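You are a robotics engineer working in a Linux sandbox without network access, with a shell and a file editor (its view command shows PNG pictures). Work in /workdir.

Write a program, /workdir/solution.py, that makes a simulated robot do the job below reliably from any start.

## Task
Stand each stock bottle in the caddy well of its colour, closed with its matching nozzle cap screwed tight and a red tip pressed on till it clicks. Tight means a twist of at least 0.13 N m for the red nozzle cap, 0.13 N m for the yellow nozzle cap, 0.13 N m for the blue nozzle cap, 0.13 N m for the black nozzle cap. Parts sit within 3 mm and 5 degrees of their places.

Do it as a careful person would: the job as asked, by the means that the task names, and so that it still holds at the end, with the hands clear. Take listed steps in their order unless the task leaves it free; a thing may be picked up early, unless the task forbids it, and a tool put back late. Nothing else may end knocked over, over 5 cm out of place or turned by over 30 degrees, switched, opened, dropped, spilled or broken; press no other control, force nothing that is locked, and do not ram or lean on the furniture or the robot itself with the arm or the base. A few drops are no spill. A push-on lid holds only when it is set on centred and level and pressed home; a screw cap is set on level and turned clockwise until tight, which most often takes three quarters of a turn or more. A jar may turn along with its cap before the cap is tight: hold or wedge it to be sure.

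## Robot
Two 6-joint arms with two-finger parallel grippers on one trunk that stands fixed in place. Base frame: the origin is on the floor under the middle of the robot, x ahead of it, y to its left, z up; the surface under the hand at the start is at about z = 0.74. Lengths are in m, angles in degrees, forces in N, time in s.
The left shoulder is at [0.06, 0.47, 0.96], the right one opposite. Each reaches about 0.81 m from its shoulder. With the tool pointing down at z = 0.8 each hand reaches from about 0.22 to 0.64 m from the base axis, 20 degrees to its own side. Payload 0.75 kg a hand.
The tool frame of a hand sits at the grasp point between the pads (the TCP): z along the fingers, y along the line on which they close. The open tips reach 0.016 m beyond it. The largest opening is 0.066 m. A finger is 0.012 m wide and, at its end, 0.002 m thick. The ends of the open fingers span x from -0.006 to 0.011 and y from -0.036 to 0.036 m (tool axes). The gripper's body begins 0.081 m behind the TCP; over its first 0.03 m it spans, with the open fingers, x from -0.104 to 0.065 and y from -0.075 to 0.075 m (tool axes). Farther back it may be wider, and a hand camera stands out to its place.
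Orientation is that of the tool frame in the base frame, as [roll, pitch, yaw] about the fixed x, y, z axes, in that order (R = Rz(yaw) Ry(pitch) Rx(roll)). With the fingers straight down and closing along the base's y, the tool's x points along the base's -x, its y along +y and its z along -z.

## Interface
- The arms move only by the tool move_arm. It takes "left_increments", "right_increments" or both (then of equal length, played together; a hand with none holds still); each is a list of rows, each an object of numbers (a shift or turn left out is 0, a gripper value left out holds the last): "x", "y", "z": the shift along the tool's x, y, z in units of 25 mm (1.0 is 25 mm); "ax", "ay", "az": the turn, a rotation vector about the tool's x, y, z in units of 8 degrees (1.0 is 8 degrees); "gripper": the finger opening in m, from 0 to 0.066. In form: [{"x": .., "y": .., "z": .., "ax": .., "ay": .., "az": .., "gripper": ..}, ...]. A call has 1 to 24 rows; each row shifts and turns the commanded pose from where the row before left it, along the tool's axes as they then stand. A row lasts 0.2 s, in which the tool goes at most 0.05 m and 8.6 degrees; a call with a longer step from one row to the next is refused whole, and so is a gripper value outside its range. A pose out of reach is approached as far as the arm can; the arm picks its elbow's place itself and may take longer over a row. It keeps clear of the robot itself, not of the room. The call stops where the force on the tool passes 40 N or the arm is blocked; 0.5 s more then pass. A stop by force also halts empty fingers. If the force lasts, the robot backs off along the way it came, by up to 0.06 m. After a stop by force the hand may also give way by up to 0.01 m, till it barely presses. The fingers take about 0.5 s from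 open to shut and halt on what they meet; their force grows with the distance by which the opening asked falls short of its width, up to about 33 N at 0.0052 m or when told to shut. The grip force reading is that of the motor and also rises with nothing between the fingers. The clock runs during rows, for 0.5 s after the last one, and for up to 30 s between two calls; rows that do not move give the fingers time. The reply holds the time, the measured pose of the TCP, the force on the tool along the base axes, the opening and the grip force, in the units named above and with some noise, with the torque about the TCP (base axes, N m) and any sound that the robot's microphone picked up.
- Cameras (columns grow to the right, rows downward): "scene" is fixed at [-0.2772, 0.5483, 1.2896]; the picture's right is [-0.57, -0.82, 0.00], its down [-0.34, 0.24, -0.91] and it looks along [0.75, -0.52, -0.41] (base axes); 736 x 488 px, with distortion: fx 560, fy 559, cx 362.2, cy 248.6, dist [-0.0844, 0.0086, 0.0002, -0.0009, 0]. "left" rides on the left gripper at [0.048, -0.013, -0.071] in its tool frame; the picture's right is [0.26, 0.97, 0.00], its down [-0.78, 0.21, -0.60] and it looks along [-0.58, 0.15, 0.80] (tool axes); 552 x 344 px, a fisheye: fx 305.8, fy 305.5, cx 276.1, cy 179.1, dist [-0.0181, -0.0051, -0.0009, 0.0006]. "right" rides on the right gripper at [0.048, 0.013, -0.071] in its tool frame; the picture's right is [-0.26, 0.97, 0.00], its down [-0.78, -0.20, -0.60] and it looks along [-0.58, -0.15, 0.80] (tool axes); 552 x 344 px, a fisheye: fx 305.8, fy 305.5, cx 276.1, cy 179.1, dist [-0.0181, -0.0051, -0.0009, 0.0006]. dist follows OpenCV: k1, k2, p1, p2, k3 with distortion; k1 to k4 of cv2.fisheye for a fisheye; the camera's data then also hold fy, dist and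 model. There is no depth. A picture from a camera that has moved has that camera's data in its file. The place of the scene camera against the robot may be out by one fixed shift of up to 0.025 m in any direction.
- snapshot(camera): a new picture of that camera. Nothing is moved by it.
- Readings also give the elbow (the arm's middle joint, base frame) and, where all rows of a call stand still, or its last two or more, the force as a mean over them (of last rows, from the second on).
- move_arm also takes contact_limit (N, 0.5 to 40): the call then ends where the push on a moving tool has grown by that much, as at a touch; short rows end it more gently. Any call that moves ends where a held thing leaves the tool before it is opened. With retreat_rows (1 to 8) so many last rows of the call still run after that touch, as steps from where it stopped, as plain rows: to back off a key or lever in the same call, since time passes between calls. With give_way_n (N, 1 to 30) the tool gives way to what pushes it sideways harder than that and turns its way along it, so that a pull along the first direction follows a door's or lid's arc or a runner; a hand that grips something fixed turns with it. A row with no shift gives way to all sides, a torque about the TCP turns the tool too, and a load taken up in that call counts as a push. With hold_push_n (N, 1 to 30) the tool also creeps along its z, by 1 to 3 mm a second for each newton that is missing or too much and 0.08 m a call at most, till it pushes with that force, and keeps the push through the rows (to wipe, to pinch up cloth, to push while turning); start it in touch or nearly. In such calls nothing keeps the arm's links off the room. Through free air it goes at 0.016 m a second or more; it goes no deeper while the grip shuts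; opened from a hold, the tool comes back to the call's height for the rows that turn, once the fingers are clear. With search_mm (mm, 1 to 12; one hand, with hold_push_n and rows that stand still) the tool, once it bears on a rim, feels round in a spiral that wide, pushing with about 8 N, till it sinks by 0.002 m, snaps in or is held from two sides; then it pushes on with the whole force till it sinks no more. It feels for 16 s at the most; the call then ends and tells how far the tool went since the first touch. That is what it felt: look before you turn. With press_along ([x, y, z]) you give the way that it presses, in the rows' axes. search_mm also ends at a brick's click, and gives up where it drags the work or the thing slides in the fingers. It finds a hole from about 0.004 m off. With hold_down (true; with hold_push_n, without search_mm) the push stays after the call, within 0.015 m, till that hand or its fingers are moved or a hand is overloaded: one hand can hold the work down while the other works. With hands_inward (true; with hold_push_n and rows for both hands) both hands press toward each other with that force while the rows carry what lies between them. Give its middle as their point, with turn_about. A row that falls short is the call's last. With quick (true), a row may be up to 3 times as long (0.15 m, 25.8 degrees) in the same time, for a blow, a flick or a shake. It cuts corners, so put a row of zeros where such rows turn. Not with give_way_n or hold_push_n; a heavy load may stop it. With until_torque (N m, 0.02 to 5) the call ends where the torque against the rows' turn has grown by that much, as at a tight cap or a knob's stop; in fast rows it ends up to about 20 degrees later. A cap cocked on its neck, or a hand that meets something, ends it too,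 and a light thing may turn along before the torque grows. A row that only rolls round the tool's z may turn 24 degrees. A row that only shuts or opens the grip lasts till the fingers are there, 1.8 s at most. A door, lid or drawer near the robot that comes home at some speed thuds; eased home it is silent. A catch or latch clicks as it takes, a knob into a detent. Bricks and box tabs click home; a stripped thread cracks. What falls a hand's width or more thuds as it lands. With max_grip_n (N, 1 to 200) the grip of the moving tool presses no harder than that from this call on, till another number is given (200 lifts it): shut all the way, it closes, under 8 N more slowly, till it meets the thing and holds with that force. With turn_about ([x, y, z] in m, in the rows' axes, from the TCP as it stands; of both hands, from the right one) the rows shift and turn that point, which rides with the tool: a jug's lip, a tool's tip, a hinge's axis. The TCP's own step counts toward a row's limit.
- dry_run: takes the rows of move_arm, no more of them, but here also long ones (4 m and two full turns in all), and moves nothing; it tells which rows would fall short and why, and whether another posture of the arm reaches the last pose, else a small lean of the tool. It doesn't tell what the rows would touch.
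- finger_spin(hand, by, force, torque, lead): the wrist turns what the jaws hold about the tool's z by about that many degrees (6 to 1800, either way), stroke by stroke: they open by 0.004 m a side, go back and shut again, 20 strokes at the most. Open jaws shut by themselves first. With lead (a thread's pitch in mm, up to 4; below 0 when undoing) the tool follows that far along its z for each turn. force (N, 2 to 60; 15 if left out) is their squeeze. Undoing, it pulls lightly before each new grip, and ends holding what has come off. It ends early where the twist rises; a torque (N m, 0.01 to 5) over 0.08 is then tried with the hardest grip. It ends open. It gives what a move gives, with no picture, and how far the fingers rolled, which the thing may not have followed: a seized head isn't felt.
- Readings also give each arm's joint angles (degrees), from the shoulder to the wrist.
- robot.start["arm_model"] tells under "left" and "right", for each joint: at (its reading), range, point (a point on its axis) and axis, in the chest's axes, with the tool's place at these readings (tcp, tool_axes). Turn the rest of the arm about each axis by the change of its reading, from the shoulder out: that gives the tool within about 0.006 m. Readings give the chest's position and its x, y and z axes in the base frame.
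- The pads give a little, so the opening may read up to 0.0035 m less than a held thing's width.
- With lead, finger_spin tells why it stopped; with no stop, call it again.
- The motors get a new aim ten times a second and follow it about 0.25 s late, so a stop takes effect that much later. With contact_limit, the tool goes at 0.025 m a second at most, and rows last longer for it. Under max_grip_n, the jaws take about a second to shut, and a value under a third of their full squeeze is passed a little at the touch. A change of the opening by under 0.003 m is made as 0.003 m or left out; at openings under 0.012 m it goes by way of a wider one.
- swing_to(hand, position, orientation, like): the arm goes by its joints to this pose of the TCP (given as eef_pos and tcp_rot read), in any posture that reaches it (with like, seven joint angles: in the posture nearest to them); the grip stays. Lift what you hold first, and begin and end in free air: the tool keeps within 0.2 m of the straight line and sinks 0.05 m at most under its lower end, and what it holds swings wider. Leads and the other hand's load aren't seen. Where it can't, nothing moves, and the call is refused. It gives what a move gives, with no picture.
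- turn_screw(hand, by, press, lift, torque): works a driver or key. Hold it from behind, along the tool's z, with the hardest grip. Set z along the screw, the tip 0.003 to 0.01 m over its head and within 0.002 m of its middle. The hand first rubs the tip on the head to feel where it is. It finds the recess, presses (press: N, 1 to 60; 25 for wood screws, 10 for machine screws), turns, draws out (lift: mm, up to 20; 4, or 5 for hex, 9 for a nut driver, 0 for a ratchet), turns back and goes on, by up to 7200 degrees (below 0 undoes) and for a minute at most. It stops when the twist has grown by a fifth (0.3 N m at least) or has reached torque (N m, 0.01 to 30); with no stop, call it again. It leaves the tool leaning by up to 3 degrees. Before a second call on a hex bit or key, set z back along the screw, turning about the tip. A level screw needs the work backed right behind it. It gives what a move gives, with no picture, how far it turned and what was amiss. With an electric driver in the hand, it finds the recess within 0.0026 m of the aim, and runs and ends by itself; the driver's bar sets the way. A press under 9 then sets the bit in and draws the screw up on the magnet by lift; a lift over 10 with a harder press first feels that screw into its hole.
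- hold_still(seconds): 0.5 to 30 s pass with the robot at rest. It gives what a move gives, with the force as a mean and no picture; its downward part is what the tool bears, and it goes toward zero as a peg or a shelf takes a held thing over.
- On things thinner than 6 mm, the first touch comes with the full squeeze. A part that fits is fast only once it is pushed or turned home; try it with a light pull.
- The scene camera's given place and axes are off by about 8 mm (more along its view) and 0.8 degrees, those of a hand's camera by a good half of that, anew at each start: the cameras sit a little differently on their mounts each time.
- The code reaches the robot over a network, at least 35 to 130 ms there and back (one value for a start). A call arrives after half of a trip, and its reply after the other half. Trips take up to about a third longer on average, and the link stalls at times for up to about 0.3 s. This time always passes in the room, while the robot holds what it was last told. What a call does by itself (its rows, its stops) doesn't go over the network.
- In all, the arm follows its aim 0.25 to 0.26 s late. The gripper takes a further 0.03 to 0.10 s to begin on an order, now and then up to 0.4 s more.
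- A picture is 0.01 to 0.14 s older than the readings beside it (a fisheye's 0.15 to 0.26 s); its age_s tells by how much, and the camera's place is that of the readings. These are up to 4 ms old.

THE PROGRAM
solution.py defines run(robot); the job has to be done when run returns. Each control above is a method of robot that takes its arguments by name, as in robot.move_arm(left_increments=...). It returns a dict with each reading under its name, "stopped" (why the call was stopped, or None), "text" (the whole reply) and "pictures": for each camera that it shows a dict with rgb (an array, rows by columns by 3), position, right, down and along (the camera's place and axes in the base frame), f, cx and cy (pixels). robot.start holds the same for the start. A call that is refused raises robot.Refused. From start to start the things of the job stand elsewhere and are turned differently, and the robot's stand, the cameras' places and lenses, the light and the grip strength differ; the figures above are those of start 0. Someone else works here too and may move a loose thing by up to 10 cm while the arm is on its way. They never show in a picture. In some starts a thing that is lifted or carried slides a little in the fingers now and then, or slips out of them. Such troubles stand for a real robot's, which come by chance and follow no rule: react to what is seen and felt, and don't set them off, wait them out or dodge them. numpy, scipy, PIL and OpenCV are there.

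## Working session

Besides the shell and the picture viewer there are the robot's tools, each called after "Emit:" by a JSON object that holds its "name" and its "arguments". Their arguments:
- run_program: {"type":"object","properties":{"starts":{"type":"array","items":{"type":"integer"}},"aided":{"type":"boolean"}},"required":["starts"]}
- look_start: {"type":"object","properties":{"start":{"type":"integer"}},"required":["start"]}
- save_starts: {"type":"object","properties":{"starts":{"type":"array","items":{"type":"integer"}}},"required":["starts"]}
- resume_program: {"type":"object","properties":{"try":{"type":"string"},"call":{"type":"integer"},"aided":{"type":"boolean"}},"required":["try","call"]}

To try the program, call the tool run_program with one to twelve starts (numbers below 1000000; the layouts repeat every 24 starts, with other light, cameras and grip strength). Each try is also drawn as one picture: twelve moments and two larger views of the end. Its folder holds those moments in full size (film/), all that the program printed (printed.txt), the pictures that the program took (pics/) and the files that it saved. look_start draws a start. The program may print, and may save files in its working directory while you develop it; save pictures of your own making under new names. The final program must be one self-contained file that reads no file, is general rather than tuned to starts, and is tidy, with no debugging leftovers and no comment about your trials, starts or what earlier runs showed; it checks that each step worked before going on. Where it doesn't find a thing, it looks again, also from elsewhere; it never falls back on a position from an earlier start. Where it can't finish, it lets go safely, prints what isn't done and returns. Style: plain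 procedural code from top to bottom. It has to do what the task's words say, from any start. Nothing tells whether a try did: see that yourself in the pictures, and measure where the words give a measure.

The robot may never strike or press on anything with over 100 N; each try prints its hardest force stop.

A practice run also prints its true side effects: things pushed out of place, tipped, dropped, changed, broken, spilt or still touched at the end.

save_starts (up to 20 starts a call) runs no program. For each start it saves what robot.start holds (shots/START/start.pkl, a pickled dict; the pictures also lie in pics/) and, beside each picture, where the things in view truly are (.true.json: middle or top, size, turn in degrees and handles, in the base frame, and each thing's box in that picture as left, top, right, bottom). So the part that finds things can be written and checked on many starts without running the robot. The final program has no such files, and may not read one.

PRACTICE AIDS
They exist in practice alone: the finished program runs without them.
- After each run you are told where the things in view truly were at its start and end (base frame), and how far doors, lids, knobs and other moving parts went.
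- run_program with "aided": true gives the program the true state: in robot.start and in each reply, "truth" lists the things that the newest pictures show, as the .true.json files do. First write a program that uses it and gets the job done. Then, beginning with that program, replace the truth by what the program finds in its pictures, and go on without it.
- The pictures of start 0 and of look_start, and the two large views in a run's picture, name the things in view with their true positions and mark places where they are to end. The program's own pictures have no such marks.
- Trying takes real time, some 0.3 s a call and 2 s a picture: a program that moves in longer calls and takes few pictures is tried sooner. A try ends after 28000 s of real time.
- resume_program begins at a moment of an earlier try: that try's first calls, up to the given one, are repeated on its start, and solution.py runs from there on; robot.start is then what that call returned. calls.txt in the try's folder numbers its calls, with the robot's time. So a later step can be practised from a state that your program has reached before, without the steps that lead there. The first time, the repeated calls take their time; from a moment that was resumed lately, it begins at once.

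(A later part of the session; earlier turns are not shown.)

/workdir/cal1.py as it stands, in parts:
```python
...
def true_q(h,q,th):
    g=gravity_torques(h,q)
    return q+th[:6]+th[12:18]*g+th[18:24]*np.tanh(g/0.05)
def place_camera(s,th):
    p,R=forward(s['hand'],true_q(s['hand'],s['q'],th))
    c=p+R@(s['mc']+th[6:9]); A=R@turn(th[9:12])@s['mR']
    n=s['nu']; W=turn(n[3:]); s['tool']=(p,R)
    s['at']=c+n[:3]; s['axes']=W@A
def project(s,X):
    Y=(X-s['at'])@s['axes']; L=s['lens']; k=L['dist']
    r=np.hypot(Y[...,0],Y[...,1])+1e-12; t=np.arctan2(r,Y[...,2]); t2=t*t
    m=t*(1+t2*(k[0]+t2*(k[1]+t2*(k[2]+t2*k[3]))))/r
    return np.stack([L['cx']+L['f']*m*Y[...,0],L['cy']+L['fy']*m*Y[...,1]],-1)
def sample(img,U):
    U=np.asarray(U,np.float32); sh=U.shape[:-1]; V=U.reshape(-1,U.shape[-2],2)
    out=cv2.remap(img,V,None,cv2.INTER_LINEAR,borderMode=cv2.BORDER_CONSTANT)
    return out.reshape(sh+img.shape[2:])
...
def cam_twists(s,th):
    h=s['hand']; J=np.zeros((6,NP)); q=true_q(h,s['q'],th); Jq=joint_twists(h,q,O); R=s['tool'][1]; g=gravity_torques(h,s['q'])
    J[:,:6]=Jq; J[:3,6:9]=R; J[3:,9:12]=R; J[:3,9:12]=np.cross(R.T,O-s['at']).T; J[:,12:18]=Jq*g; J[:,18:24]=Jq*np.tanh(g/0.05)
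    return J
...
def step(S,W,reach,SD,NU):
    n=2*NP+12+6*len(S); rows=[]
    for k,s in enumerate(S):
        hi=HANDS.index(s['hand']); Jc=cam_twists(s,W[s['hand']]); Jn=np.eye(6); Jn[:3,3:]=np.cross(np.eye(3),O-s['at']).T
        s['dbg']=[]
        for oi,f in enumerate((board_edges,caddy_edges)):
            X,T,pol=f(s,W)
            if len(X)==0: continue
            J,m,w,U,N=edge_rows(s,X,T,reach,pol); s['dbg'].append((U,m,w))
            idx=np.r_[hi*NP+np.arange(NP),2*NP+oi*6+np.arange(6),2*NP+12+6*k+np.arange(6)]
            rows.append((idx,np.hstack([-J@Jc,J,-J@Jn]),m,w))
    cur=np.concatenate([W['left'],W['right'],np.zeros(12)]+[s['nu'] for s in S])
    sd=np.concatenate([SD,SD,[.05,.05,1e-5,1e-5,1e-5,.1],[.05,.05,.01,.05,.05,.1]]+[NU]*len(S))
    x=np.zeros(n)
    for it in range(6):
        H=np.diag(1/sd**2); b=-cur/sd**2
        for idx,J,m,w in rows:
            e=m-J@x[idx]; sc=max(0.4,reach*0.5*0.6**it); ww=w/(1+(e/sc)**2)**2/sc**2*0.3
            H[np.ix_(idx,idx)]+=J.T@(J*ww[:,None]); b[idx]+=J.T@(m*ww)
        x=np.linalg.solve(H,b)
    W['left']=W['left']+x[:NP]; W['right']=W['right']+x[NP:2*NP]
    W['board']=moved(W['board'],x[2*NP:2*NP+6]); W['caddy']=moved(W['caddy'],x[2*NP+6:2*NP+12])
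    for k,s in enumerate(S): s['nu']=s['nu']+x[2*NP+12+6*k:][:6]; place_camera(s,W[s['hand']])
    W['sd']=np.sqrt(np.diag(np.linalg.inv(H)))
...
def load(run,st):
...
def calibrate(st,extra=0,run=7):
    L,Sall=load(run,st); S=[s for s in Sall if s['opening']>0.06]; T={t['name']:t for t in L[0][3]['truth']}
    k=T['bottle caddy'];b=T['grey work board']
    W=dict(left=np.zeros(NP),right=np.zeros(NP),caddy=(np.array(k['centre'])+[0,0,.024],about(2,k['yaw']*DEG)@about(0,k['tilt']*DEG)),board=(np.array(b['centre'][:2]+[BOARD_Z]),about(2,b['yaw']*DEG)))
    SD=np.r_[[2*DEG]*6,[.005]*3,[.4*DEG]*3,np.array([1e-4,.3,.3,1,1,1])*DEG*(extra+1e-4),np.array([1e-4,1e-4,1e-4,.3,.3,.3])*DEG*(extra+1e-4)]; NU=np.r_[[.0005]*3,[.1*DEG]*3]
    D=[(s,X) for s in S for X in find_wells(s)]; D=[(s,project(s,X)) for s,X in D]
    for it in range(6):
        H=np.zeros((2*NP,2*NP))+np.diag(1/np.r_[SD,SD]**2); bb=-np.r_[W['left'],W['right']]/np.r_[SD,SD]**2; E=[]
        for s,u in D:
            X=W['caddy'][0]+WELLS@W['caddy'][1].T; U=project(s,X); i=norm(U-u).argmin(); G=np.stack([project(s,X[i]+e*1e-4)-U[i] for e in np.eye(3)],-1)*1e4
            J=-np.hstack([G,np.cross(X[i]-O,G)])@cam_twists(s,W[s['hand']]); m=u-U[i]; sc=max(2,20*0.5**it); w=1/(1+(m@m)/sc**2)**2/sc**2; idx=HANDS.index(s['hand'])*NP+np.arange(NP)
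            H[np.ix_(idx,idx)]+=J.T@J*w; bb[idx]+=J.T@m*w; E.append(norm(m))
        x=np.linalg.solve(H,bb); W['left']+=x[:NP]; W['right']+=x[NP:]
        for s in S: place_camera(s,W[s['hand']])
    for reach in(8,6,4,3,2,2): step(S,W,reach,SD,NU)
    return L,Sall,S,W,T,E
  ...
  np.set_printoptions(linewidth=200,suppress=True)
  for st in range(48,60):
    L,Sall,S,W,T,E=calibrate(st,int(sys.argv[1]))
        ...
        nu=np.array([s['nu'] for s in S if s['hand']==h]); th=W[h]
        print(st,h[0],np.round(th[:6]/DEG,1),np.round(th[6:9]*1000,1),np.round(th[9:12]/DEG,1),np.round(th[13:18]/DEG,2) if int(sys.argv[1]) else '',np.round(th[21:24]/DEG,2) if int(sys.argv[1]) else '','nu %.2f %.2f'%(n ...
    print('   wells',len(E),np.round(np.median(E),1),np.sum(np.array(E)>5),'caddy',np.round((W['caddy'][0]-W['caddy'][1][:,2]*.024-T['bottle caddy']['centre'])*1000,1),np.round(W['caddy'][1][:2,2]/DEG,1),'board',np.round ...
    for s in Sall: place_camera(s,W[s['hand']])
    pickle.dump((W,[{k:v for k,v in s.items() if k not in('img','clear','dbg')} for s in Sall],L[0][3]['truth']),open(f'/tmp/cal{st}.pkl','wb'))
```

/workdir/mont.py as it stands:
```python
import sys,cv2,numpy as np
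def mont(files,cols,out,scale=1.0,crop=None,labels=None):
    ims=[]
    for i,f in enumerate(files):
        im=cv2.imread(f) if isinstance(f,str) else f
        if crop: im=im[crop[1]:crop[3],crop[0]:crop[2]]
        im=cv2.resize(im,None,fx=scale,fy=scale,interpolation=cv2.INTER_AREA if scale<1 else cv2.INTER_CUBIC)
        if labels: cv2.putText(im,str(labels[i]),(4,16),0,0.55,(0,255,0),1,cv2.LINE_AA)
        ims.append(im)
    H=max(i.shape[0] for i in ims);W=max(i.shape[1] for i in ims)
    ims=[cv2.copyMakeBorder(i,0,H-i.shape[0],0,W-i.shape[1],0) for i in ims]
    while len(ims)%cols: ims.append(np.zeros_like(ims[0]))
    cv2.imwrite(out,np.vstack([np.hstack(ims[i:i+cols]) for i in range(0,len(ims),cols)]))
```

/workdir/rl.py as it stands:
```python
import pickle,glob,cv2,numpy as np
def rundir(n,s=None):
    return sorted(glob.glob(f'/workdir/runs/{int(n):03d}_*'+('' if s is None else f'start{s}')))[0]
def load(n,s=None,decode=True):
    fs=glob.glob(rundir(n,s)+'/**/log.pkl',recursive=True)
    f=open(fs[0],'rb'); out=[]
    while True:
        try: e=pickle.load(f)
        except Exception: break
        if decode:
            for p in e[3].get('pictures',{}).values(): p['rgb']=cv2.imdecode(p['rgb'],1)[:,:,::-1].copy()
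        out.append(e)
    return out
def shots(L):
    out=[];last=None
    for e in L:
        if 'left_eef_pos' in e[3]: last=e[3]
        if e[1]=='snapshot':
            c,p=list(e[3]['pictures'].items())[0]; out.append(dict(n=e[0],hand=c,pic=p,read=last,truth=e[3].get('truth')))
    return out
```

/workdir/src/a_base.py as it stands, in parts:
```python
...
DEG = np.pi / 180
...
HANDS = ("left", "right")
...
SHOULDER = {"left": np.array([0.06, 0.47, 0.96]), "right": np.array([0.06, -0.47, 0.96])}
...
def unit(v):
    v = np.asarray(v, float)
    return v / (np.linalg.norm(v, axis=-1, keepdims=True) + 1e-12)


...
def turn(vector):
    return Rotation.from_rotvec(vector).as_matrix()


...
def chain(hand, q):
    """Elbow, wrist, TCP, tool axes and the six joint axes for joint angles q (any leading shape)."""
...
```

View /workdir/v/a.png

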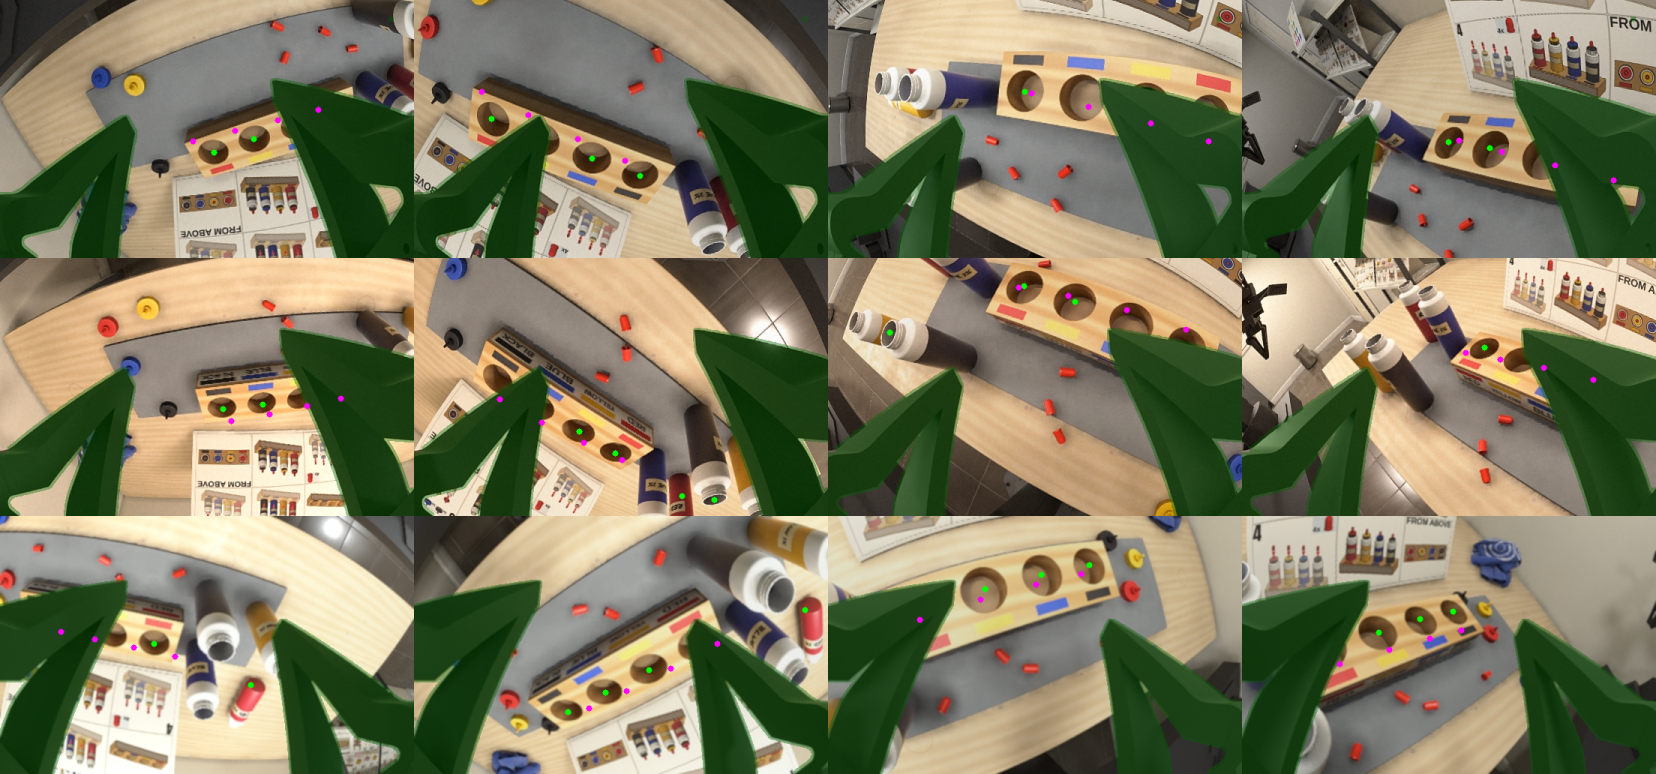

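```bash
cd /workdir; python3 - <<'E'
s=open('cal1.py').read()
s=s.replace("return q+th[:6]+th[12:18]*g+th[18:24]*np.tanh(g/0.05)","return q+th[:6]+th[18:24]*(q-Q0)")
s=s.replace("NP=24\n","NP=24\nQ0=np.array([0,.3,1.5,0,1.2,0])\n")
s=s.replace("    c=p+R@(s['mc']","    e,w=chain(s['hand'],true_q(s['hand'],s['q'],th))[:2]; s['dirs']=(unit(e-SHOULDER[s['hand']]),unit(w-e)); p=p+th[12:15]+th[15]*s['dirs'][0]+th[16]*s['dirs'][1]\n    c=p+R@(s['mc']")
s=s.replace("J[:,12:18]=Jq*g; J[:,18:24]=Jq*np.tanh(g/0.05)","J[:3,12:15]=np.eye(3); J[:3,15]=s['dirs'][0]; J[:3,16]=s['dirs'][1]; J[:,18:24]=Jq*(s['q']-Q0)")
s=s.replace("np.array([1e-4,.3,.3,1,1,1])*DEG*(extra+1e-4),np.array([1e-4,1e-4,1e-4,.3,.3,.3])*DEG*(extra+1e-4)]","[.005*(extra&1)+1e-7]*3,[.003*(extra>>1&1)+1e-7]*3,[.01*(extra>>2&1)+1e-7]*6]")
s=s.replace("[.05,.05,1e-5,1e-5,1e-5,.1],[.05,.05,.01,.05,.05,.1]]","[1e-5,1e-5,1e-5,1e-5,1e-5,.1],[.05,.05,.01,.05,.05,.1]]")
s=s.replace("for st in range(48,60):","for st in (48,49,53,54,55,57,59):")
s=s.replace("np.round(th[13:18]/DEG,2) if int(sys.argv[1]) else '',np.round(th[21:24]/DEG,2) if int(sys.argv[1]) else ''","np.round(th[12:17]*1000,1),np.round(th[18:24]*100,1)")
s=s.replace("    pickle.dump","    if 0: pickle.dump")
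open('cal3.py','w').write(s)
E
for m in 1 7; do python3 cal3.py $m | grep -v wells| cut -c1-190; echo; done
```

```text
48 l [-0.4 -0.2 -0.2  1.4  0.5 -0.5] [-1.6 -0.8  4.5] [ 0.2 -0.6 -0. ] [ 0.4 -1.9 -1.5 -0.   0. ] [-0. -0.  0. -0. -0.  0.] nu 0.10 0.03
48 r [-0.5 -0.3  0.2  1.9 -0.9 -4.9] [-1.5 -5.6  4.7] [ 0.6 -0.4 -0.2] [-1.4 -1.2  0.5 -0.   0. ] [ 0.  0. -0.  0.  0. -0.] nu 0.09 0.02
49 l [ 0.1  0.3 -0.4  0.2  0.   0.3] [ 3.5 -2.5 -3.1] [-0.  -0.1  0. ] [-1.9 -0.7  1.6 -0.   0. ] [-0.  0. -0.  0.  0. -0.] nu 0.08 0.02
49 r [ 0.8  0.4 -0.3 -2.4 -0.5  2.6] [3.3 0.5 3.3] [-0.3  0.   0.1] [-1.2  2.3  1.1 -0.   0. ] [-0.  0. -0.  0.  0.  0.] nu 0.10 0.03
53 l [ 0.3 -0.  -0.4 -2.  -1.9  0.3] [-4.3  1.   2.3] [ 0.2 -0.7  0. ] [-4.9  3.2 -0.4 -0.  -0. ] [-0.  0. -0.  0.  0.  0.] nu 0.08 0.02
53 r [-0.5 -0.2  0.3  0.5  0.4  1.5] [-2.1 -3.  -3.4] [ 0.4 -0.5  0.1] [-0.1  2.4  1.5 -0.   0. ] [ 0. -0. -0. -0.  0.  0.] nu 0.10 0.02
54 l [ 0.1 -0.3 -0.4  0.2  0.9  2. ] [-0.1  4.1 -1.9] [-0.1  0.1  0.1] [-1.6 -0.7 -2.8 -0.  -0. ] [-0.  0. -0. -0.  0.  0.] nu 0.06 0.02
54 r [-0.9 -0.5 -0.2  3.1 -0.2  1.5] [1.6 1.2 0.7] [ 0.  -0.7  0.1] [-2.9 -1.6 -1.5  0.   0. ] [ 0. -0.  0. -0. -0.  0.] nu 0.10 0.02
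55 l [-0.1 -0.3  0.4  0.2 -0.4  3. ] [ 1.8 -4.4 -2.7] [-0.1 -0.1  0.1] [ 0.7 -0.3  1.1  0.   0. ] [-0. -0.  0.  0. -0.  0.] nu 0.07 0.02
55 r [-0.6  0.2 -0.4  1.5  0.8  2.8] [-1.2 -1.3 12.4] [ 0.1 -0.2  0.1] [ 0.9 -0.2  0.9 -0.  -0. ] [ 0.  0. -0.  0.  0. -0.] nu 0.09 0.03
57 l [ 0.8 -0.4  0.2 -2.   0.2  0.3] [ 0.2 -2.4 -4.1] [-0.3 -0.3  0. ] [ 0.6 -0.3 -0.4 -0.  -0. ] [-0.  0. -0.  0. -0.  0.] nu 0.11 0.03
57 r [-0.5  2.  -0.2 -0.6  1.6  3.1] [ 1.1 -3.3 -8.4] [-0.1  0.5  0.1] [ 0.9  1.  11.7  0.   0. ] [ 0. -0.  0.  0. -0.  0.] nu 0.21 0.04
59 l [-1.1 -0.   0.4  2.9 -1.6 -0.4] [-2.1  0.6  0.3] [ 0.1 -0.1 -0. ] [-1.3 -1.4  2.7 -0.  -0. ] [-0.  0. -0.  0.  0.  0.] nu 0.07 0.02
59 r [ 0.9  0.5 -0.8 -3.5  1.6  0.5] [-2.3 -0.6  5.8] [ 0.7 -0.2  0. ] [ 1.5  4.5  0.2 -0.  -0. ] [-0.  0. -0. -0.  0.  0.] nu 0.08 0.02

48 l [-0.5 -0.1 -0.2  1.4  0.4 -0.5] [-1.7 -0.8  4.7] [ 0.2 -0.6 -0. ] [-0.4 -1.1 -0.5  0.1  1. ] [-0.2 -0.2 -0.1 -0.  -0.   0. ] nu 0.10 0.03
48 r [-0.6 -0.5  0.5  1.9 -0.9 -4.9] [-1.4 -5.7  4.4] [ 0.6 -0.5 -0.2] [-0.8 -0.4  0.5 -0.8  0.4] [ 0.2  0.1 -0.1  0.2  0.1  0. ] nu 0.09 0.02
49 l [ 0.1  0.1 -0.2  0.2  0.   0.3] [ 3.5 -2.5 -2.7] [-0.1 -0.1  0. ] [-2.  -0.8  1.3  0.   0.8] [-0.   0.3  0.   0.   0.  -0. ] nu 0.07 0.01
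49 r [ 0.8  0.3 -0.2 -2.4 -0.6  2.6] [3.4 0.3 3.1] [-0.3  0.   0.1] [-1.3  2.4  1.4 -0.3  0.7] [-0.   0.  -0.1  0.3  0.   0. ] nu 0.09 0.02
53 l [ 0.4 -0.1 -0.3 -2.  -1.9  0.3] [-4.3  1.1  2. ] [ 0.2 -0.7  0. ] [-4.5  2.5 -0.5 -0.4 -0.1] [ 0.1  0.2 -0.   0.3  0.   0.1] nu 0.07 0.02
53 r [-0.5 -0.4  0.6  0.5  0.3  1.5] [-2.2 -3.  -3.2] [ 0.4 -0.5  0.1] [-0.2  2.6  2.3 -0.4  0.8] [ 0.  -0.2 -0.2 -0.1 -0.1  0. ] nu 0.10 0.02
54 l [-0.  -0.2 -0.5  0.2  0.9  2. ] [-0.1  4.  -1.8] [-0.1  0.1  0.1] [-2.1 -0.3 -1.9 -0.5  0.7] [-0.2  0.2  0.1 -0.1  0.1  0. ] nu 0.05 0.01
54 r [-1.  -0.6 -0.   3.1 -0.3  1.5] [1.6 1.  0.9] [ 0.  -0.7  0.1] [-2.8 -1.4 -1.1 -0.1  0.4] [ 0.1 -0.3 -0.2  0.  -0.1  0. ] nu 0.09 0.02
55 l [-0.2 -0.3  0.4  0.2 -0.4  3. ] [ 1.8 -4.4 -2.6] [-0.1 -0.   0.1] [0.3 0.2 1.2 0.5 0.3] [-0.1 -0.1 -0.1  0.2 -0.1  0. ] nu 0.07 0.02
55 r [-0.7  0.  -0.3  1.5  0.9  2.8] [-1.2 -1.4 12. ] [ 0.1 -0.2  0.1] [ 1.5  0.5  1.  -1.3  0.4] [0.1 0.2 0.1 0.1 0.1 0. ] nu 0.08 0.02
57 l [ 0.9 -0.8  0.5 -2.   0.1  0.3] [ 0.1 -2.5 -3.9] [-0.3 -0.2  0. ] [ 0.7 -1.3 -1.2 -0.  -0.1] [ 0.   0.3 -0.2  0.1 -0.2  0. ] nu 0.10 0.02
57 r [-0.7  1.   0.4 -0.8  1.8  3.1] [-0.  -1.9 -7.2] [0.1 0.5 0.1] [ 2.7  3.8 10.3 -1.1  0.7] [ 0.8 -1.2 -0.7 -0.2 -0.2 -0.1] nu 0.17 0.05
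59 l [-1.  -0.1  0.4  2.9 -1.5 -0.5] [-2.1  0.5 -0. ] [ 0.1 -0.1 -0. ] [-1.3 -2.1  2.5 -0.6 -0. ] [0.1 0.3 0.1 0.1 0.  0.1] nu 0.06 0.02
59 r [ 0.9  0.6 -0.8 -3.5  1.5  0.5] [-2.4 -0.6  6. ] [ 0.7 -0.2  0. ] [ 0.3  3.9  1.7 -0.7  0.8] [-0.2 -0.2 -0.1 -0.  -0.  -0. ] nu 0.06 0.02
```

```bash
cd /workdir
python3 - <<'E'
s=open('/workdir/cal3.py').read()
s=s.replace("    if 0: pickle.dump","    pickle.dump")
open('/workdir/cal3.py','w').write(s)
E
python3 cal3.py 1 >/dev/null; cat > carve.py <<'E'
from cal3 import *
V=[]
for st in (48,49,53,54,55,59):
    W,S,T=pickle.load(open(f'/tmp/cal{st}.pkl','rb'))
    for h in HANDS:
        Sh=[s for s in S if s['hand']==h]; th=W[h]; s=Sh[0]
        cam=dict(at=s['mc']+th[6:9],axes=turn(th[9:12])@s['mR'],lens=s['lens'])
        m=np.percentile([s['rgb'].max(2) for s in Sh if s['opening']>0.06],88,axis=0).astype(np.float32)
        V.append((cam,0.066,m,st,h))
        for s in Sh[-2:]: V.append((cam,s['opening'],s['rgb'].max(2).astype(np.float32),st,h))
pickle.dump(V,open('/tmp/fingers.pkl','wb'))
if __name__=='__main__':
  print([round(v[1],4) for v in V[:6]])
  xs=np.arange(-0.035,0.035,0.0004); zs=np.arange(-0.08,0.025,0.0004); ims=[]
  for sg in(1,-1):
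    for d in (0.0003,0.003,0.01,0.02):
        acc=0;cnt=0
        for cam,o,m,st,h in V:
            X=np.stack(np.broadcast_arrays(xs[None,:],sg*(o/2+d),zs[:,None]),-1); U=project(cam,X)
            ok=sample(np.ones_like(m),U)>0.99; acc=acc+ok*(sample(m,U)>115); cnt=cnt+ok
        im=cv2.cvtColor((255*np.clip(acc/np.maximum(cnt,1)*2,0,1)).astype(np.uint8),8); im[cnt==0]=(80,0,0)
        im=cv2.resize(im,None,fx=2.4,fy=2.4,interpolation=0)
        for x in np.arange(-.03,.031,.01): im[:,int((x+.0352)/.0004*2.4)]=(0,160,0) if abs(x)>1e-6 else (0,0,255)
        for z in np.arange(-.07,.021,.01): im[int((z+.0802)/.0004*2.4)]=(0,160,0) if abs(z)>1e-6 else (0,0,255)
        ims.append(im)
  mont(ims,4,'v/a.png')
E
python3 carve.py
```

```text
[0.066, 0.039, 0.0141, 0.066, 0.039, 0.0141]
```

View /workdir/v/a.png

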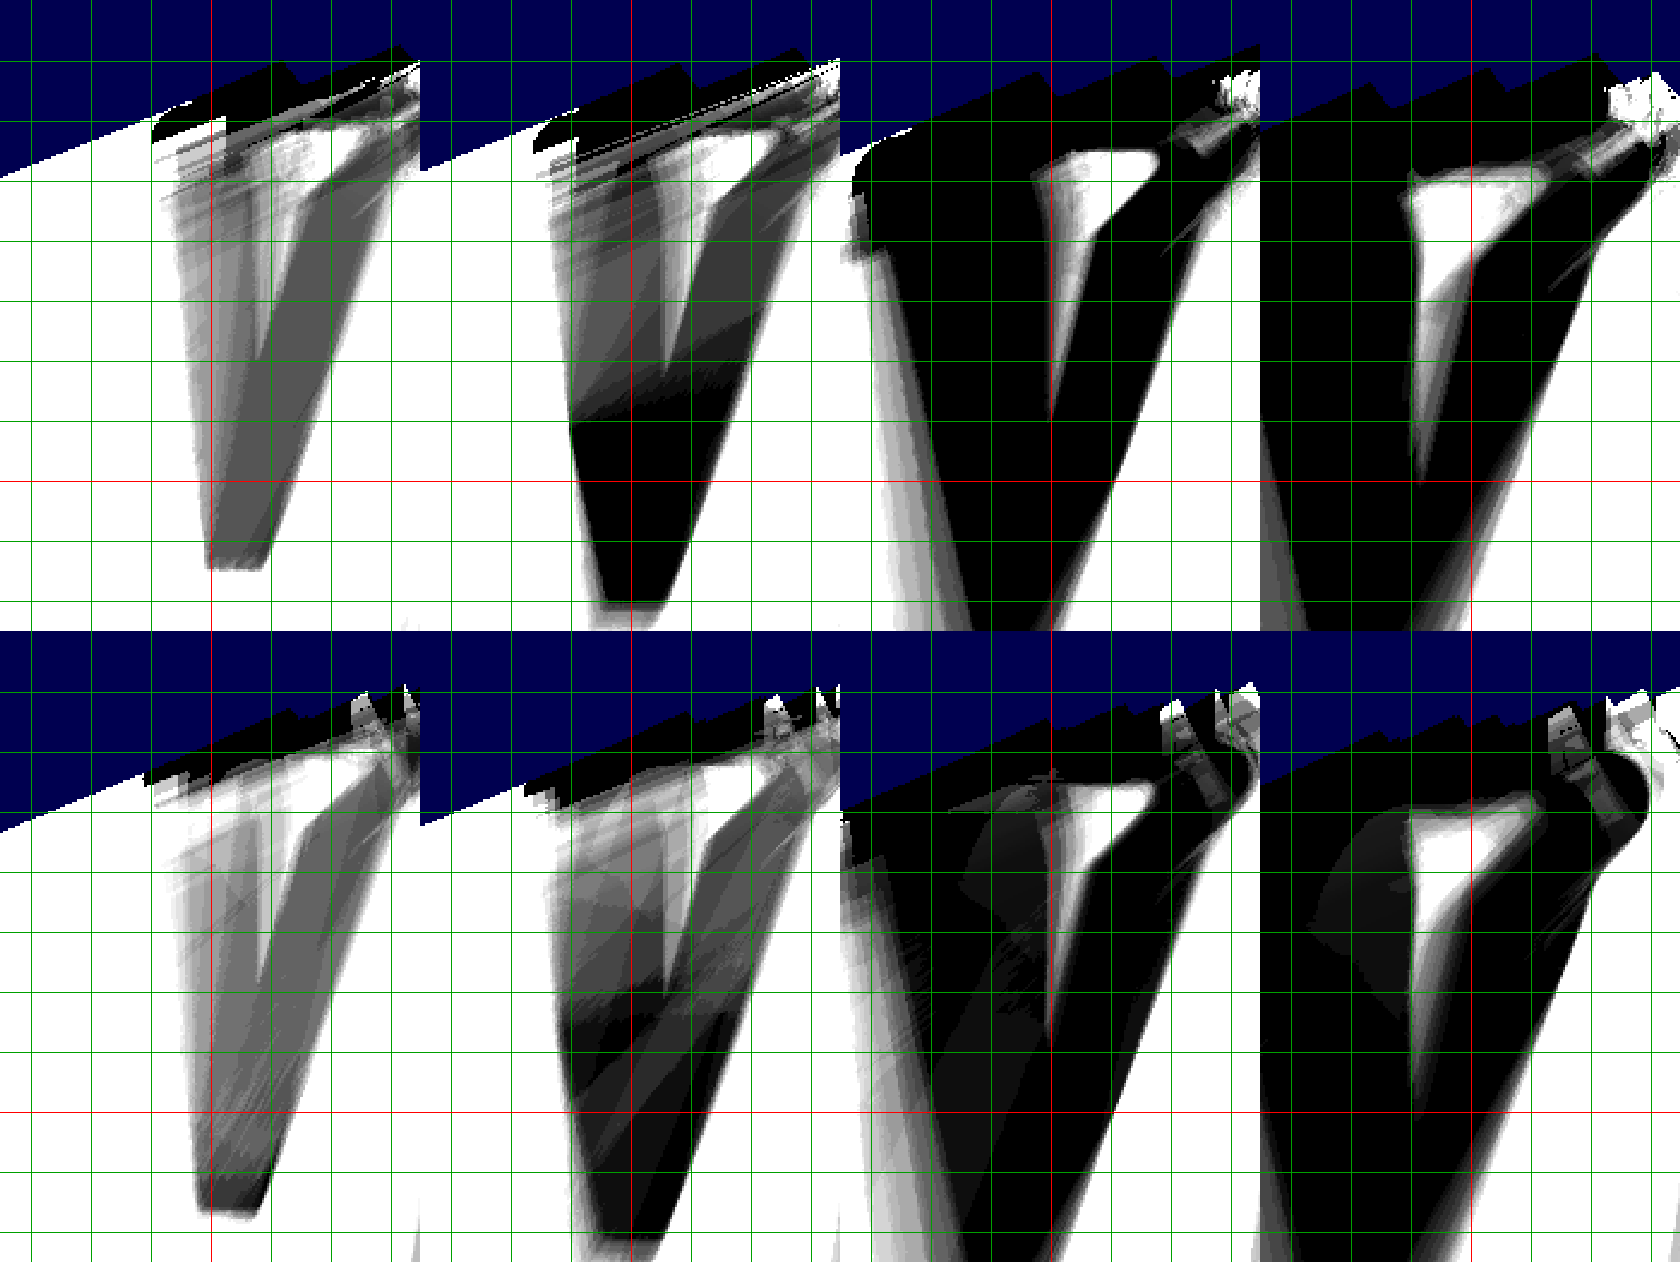

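```bash
cd /workdir; ls; cat src/a_base.py
```

```text
cal1.py
cal2.py
cal3.py
cam0.py
carve.py
exp
mont.py
pics
rl.py
runs
shots
solution.py
src
start0
study1.pkl
study1.py
study2.py
truth.py
v
import itertools

import cv2
import numpy as np
from scipy import ndimage
from scipy.spatial.transform import Rotation

DEG = np.pi / 180
EX, EY, EZ = np.eye(3)
HANDS = ("left", "right")
COLOURS = ("red", "yellow", "blue", "black")

# The arms: shoulder, upper arm, forearm, wrist to TCP.
SHOULDER = {"left": np.array([0.06, 0.47, 0.96]), "right": np.array([0.06, -0.47, 0.96])}
UPPER_ARM = np.array([0.05955, 0.0, 0.3])
FOREARM = 0.3
HAND_LENGTH = 0.1997
JOINT_LOW = np.array([-120, -100, 22, -170, -101, -170]) * DEG
JOINT_HIGH = np.array([120, 67, 160, 170, 122, 170]) * DEG
OPEN = 0.066

TABLE_Z = 0.74
BOARD_HALF = np.array([0.32, 0.1])
BOARD_Z = 0.749
CADDY_HALF = np.array([0.152, 0.044])
CADDY_HEIGHT = 0.048
WELL_RADIUS = 0.0265
WELLS = np.array([[k * 0.075, 0.008, 0.0] for k in (-1.5, -0.5, 0.5, 1.5)])


# ---------------------------------------------------------------- geometry

def unit(v):
    v = np.asarray(v, float)
    return v / (np.linalg.norm(v, axis=-1, keepdims=True) + 1e-12)


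def norm(v):
    return np.linalg.norm(v, axis=-1)


def wrap(a):
    return (a + np.pi) % (2 * np.pi) - np.pi


def turn(vector):
    return Rotation.from_rotvec(vector).as_matrix()


def turn_vector(R):
    return Rotation.from_matrix(R).as_rotvec()


def about(axis, angle):
    """Rotation matrices about axis 0, 1 or 2, for one angle or an array of them."""
    angle = np.asarray(angle, float)
    i, j = (axis + 1) % 3, (axis + 2) % 3
    R = np.zeros(angle.shape + (3, 3))
    R[..., axis, axis] = 1
    R[..., i, i] = R[..., j, j] = np.cos(angle)
    R[..., j, i] = np.sin(angle)
    R[..., i, j] = -R[..., j, i]
    return R


def turn_onto(a, b):
    """The least rotation that takes direction a to direction b."""
    axis = np.cross(a, b)
    if norm(axis) < 1e-9:
        axis = np.cross(a, EX if abs(a[0]) < 0.9 else EY) * 1e-9
    return turn(unit(axis * 1e6) * np.arctan2(norm(axis), np.dot(a, b)))


def angle_between(a, b):
    return np.arccos(np.clip(np.sum(unit(a) * unit(b), -1), -1, 1))


def tool_axes(heading, lean, spin):
    """Tool pointing down, then leant towards the heading and spun about itself (degrees)."""
    return about(2, np.multiply(heading, DEG)) @ about(1, np.pi - np.multiply(lean, DEG)) @ about(2, np.multiply(spin, DEG))


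# ---------------------------------------------------------------- kinematics

def chain(hand, q):
    """Elbow, wrist, TCP, tool axes and the six joint axes for joint angles q (any leading shape)."""
    q = np.asarray(q, float)
    waist = about(2, q[..., 0])
    upper = waist @ about(1, q[..., 1])
    fore = upper @ about(1, q[..., 2])
    rolled = fore @ about(2, q[..., 3])
    R = rolled @ about(1, q[..., 4]) @ about(2, q[..., 5])
    elbow = SHOULDER[hand] + upper @ UPPER_ARM
    wrist = elbow + fore[..., 2] * FOREARM
    axes = np.stack([waist[..., 2], waist[..., 1], waist[..., 1], fore[..., 2], rolled[..., 1], R[..., 2]], -2)
    return elbow, wrist, wrist + R[..., 2] * HAND_LENGTH, R, axes


def forward(hand, q):
    return chain(hand, q)[2:4]


def inverse(hand, p, R, near=None):
    """Joint angles for a tool pose, NaN out of reach; the wrist posture nearest to near, else the plain one."""
    w = p - R[..., 2] * HAND_LENGTH - SHOULDER[hand]
    length, offset = norm(UPPER_ARM), np.arctan2(UPPER_ARM[0], UPPER_ARM[2])
    c = (norm(w) ** 2 - length ** 2 - FOREARM ** 2) / (2 * length * FOREARM)
    bend = np.arccos(np.where(np.abs(c) < 1, c, np.nan))
    rise = np.arctan2(norm(w[..., :2]), w[..., 2]) - np.arctan2(FOREARM * np.sin(bend), length + FOREARM * np.cos(bend))
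    waist = np.arctan2(w[..., 1], w[..., 0])
    M = np.swapaxes(about(2, waist) @ about(1, rise + bend), -1, -2) @ R
    roll = np.arctan2(M[..., 1, 2], M[..., 0, 2])
    pitch = np.arccos(np.clip(M[..., 2, 2], -1, 1))
    total = np.arctan2(M[..., 1, 0] - M[..., 0, 1], M[..., 0, 0] + M[..., 1, 1])
    a = np.stack([waist, rise - offset, bend + offset, roll, pitch, wrap(total - roll)], -1)
    b = np.stack([waist, rise - offset, bend + offset, wrap(roll + np.pi), -pitch, wrap(total - roll + np.pi)], -1)
    if near is None:
        first = np.abs(a[..., 3]) <= np.pi / 2
    else:
        first = np.abs(a - near).sum(-1) <= np.abs(b - near).sum(-1)
    return np.where(first[..., None], a, b)


def joint_signs(hand):
    return np.array([-1, 1, 1, -1, 1, -1] if hand == "left" else [1] * 6)


def read_pose(reply, hand):
    return np.array(reply[hand + "_eef_pos"], float), Rotation.from_euler("xyz", reply[hand + "_tcp_rot"], degrees=True).as_matrix()


def read_joints(reply, hand):
    """The joint angles that belong to the pose as read, which has more digits than the angles have."""
    coarse = np.array(reply[hand + "_joint angles"])[[0, 1, 3, 4, 5, 6]] * joint_signs(hand) * DEG
    p, R = read_pose(reply, hand)
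    q = coarse.copy()
    for _ in range(2):
        at, axes = forward(hand, q)
        J = joint_twists(hand, q, at) * np.array([5, 5, 5, 1, 1, 1])[:, None]
        miss = np.r_[(p - at) * 5, turn_vector(R @ axes.T)]
        q += np.linalg.solve(J.T @ J + 0.02 * np.eye(6), J.T @ miss + 0.02 * (coarse - q))
    return q


def joint_twists(hand, q, origin):
    """How the point origin moves and turns with each joint: a 6 by 6 matrix, a column a joint."""
    elbow, wrist, _, _, axes = chain(hand, q)
    points = np.array([SHOULDER[hand], SHOULDER[hand], elbow, wrist, wrist, wrist])
    return np.hstack([np.cross(axes, origin - points), axes]).T


def gravity_torques(hand, q):
    """The torque of the arm's own weight about each joint."""
    elbow, wrist, tcp, R, axes = chain(hand, q)
    base = SHOULDER[hand]
    masses = [(1, 0.79, base + 0.68 * (elbow - base)), (2, 0.32, elbow + 0.35 * (wrist - elbow)),
              (3, 0.53, elbow + 0.87 * (wrist - elbow)), (5, 0.6, tcp + R @ [-0.008, 0, -0.11])]
    points = [base, base, elbow, wrist, wrist, wrist]
    return np.array([sum(axes[j] @ np.cross(at - points[j], -9.81 * kg * EZ) for last, kg, at in masses if j <= last)
                     for j in range(6)])
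```

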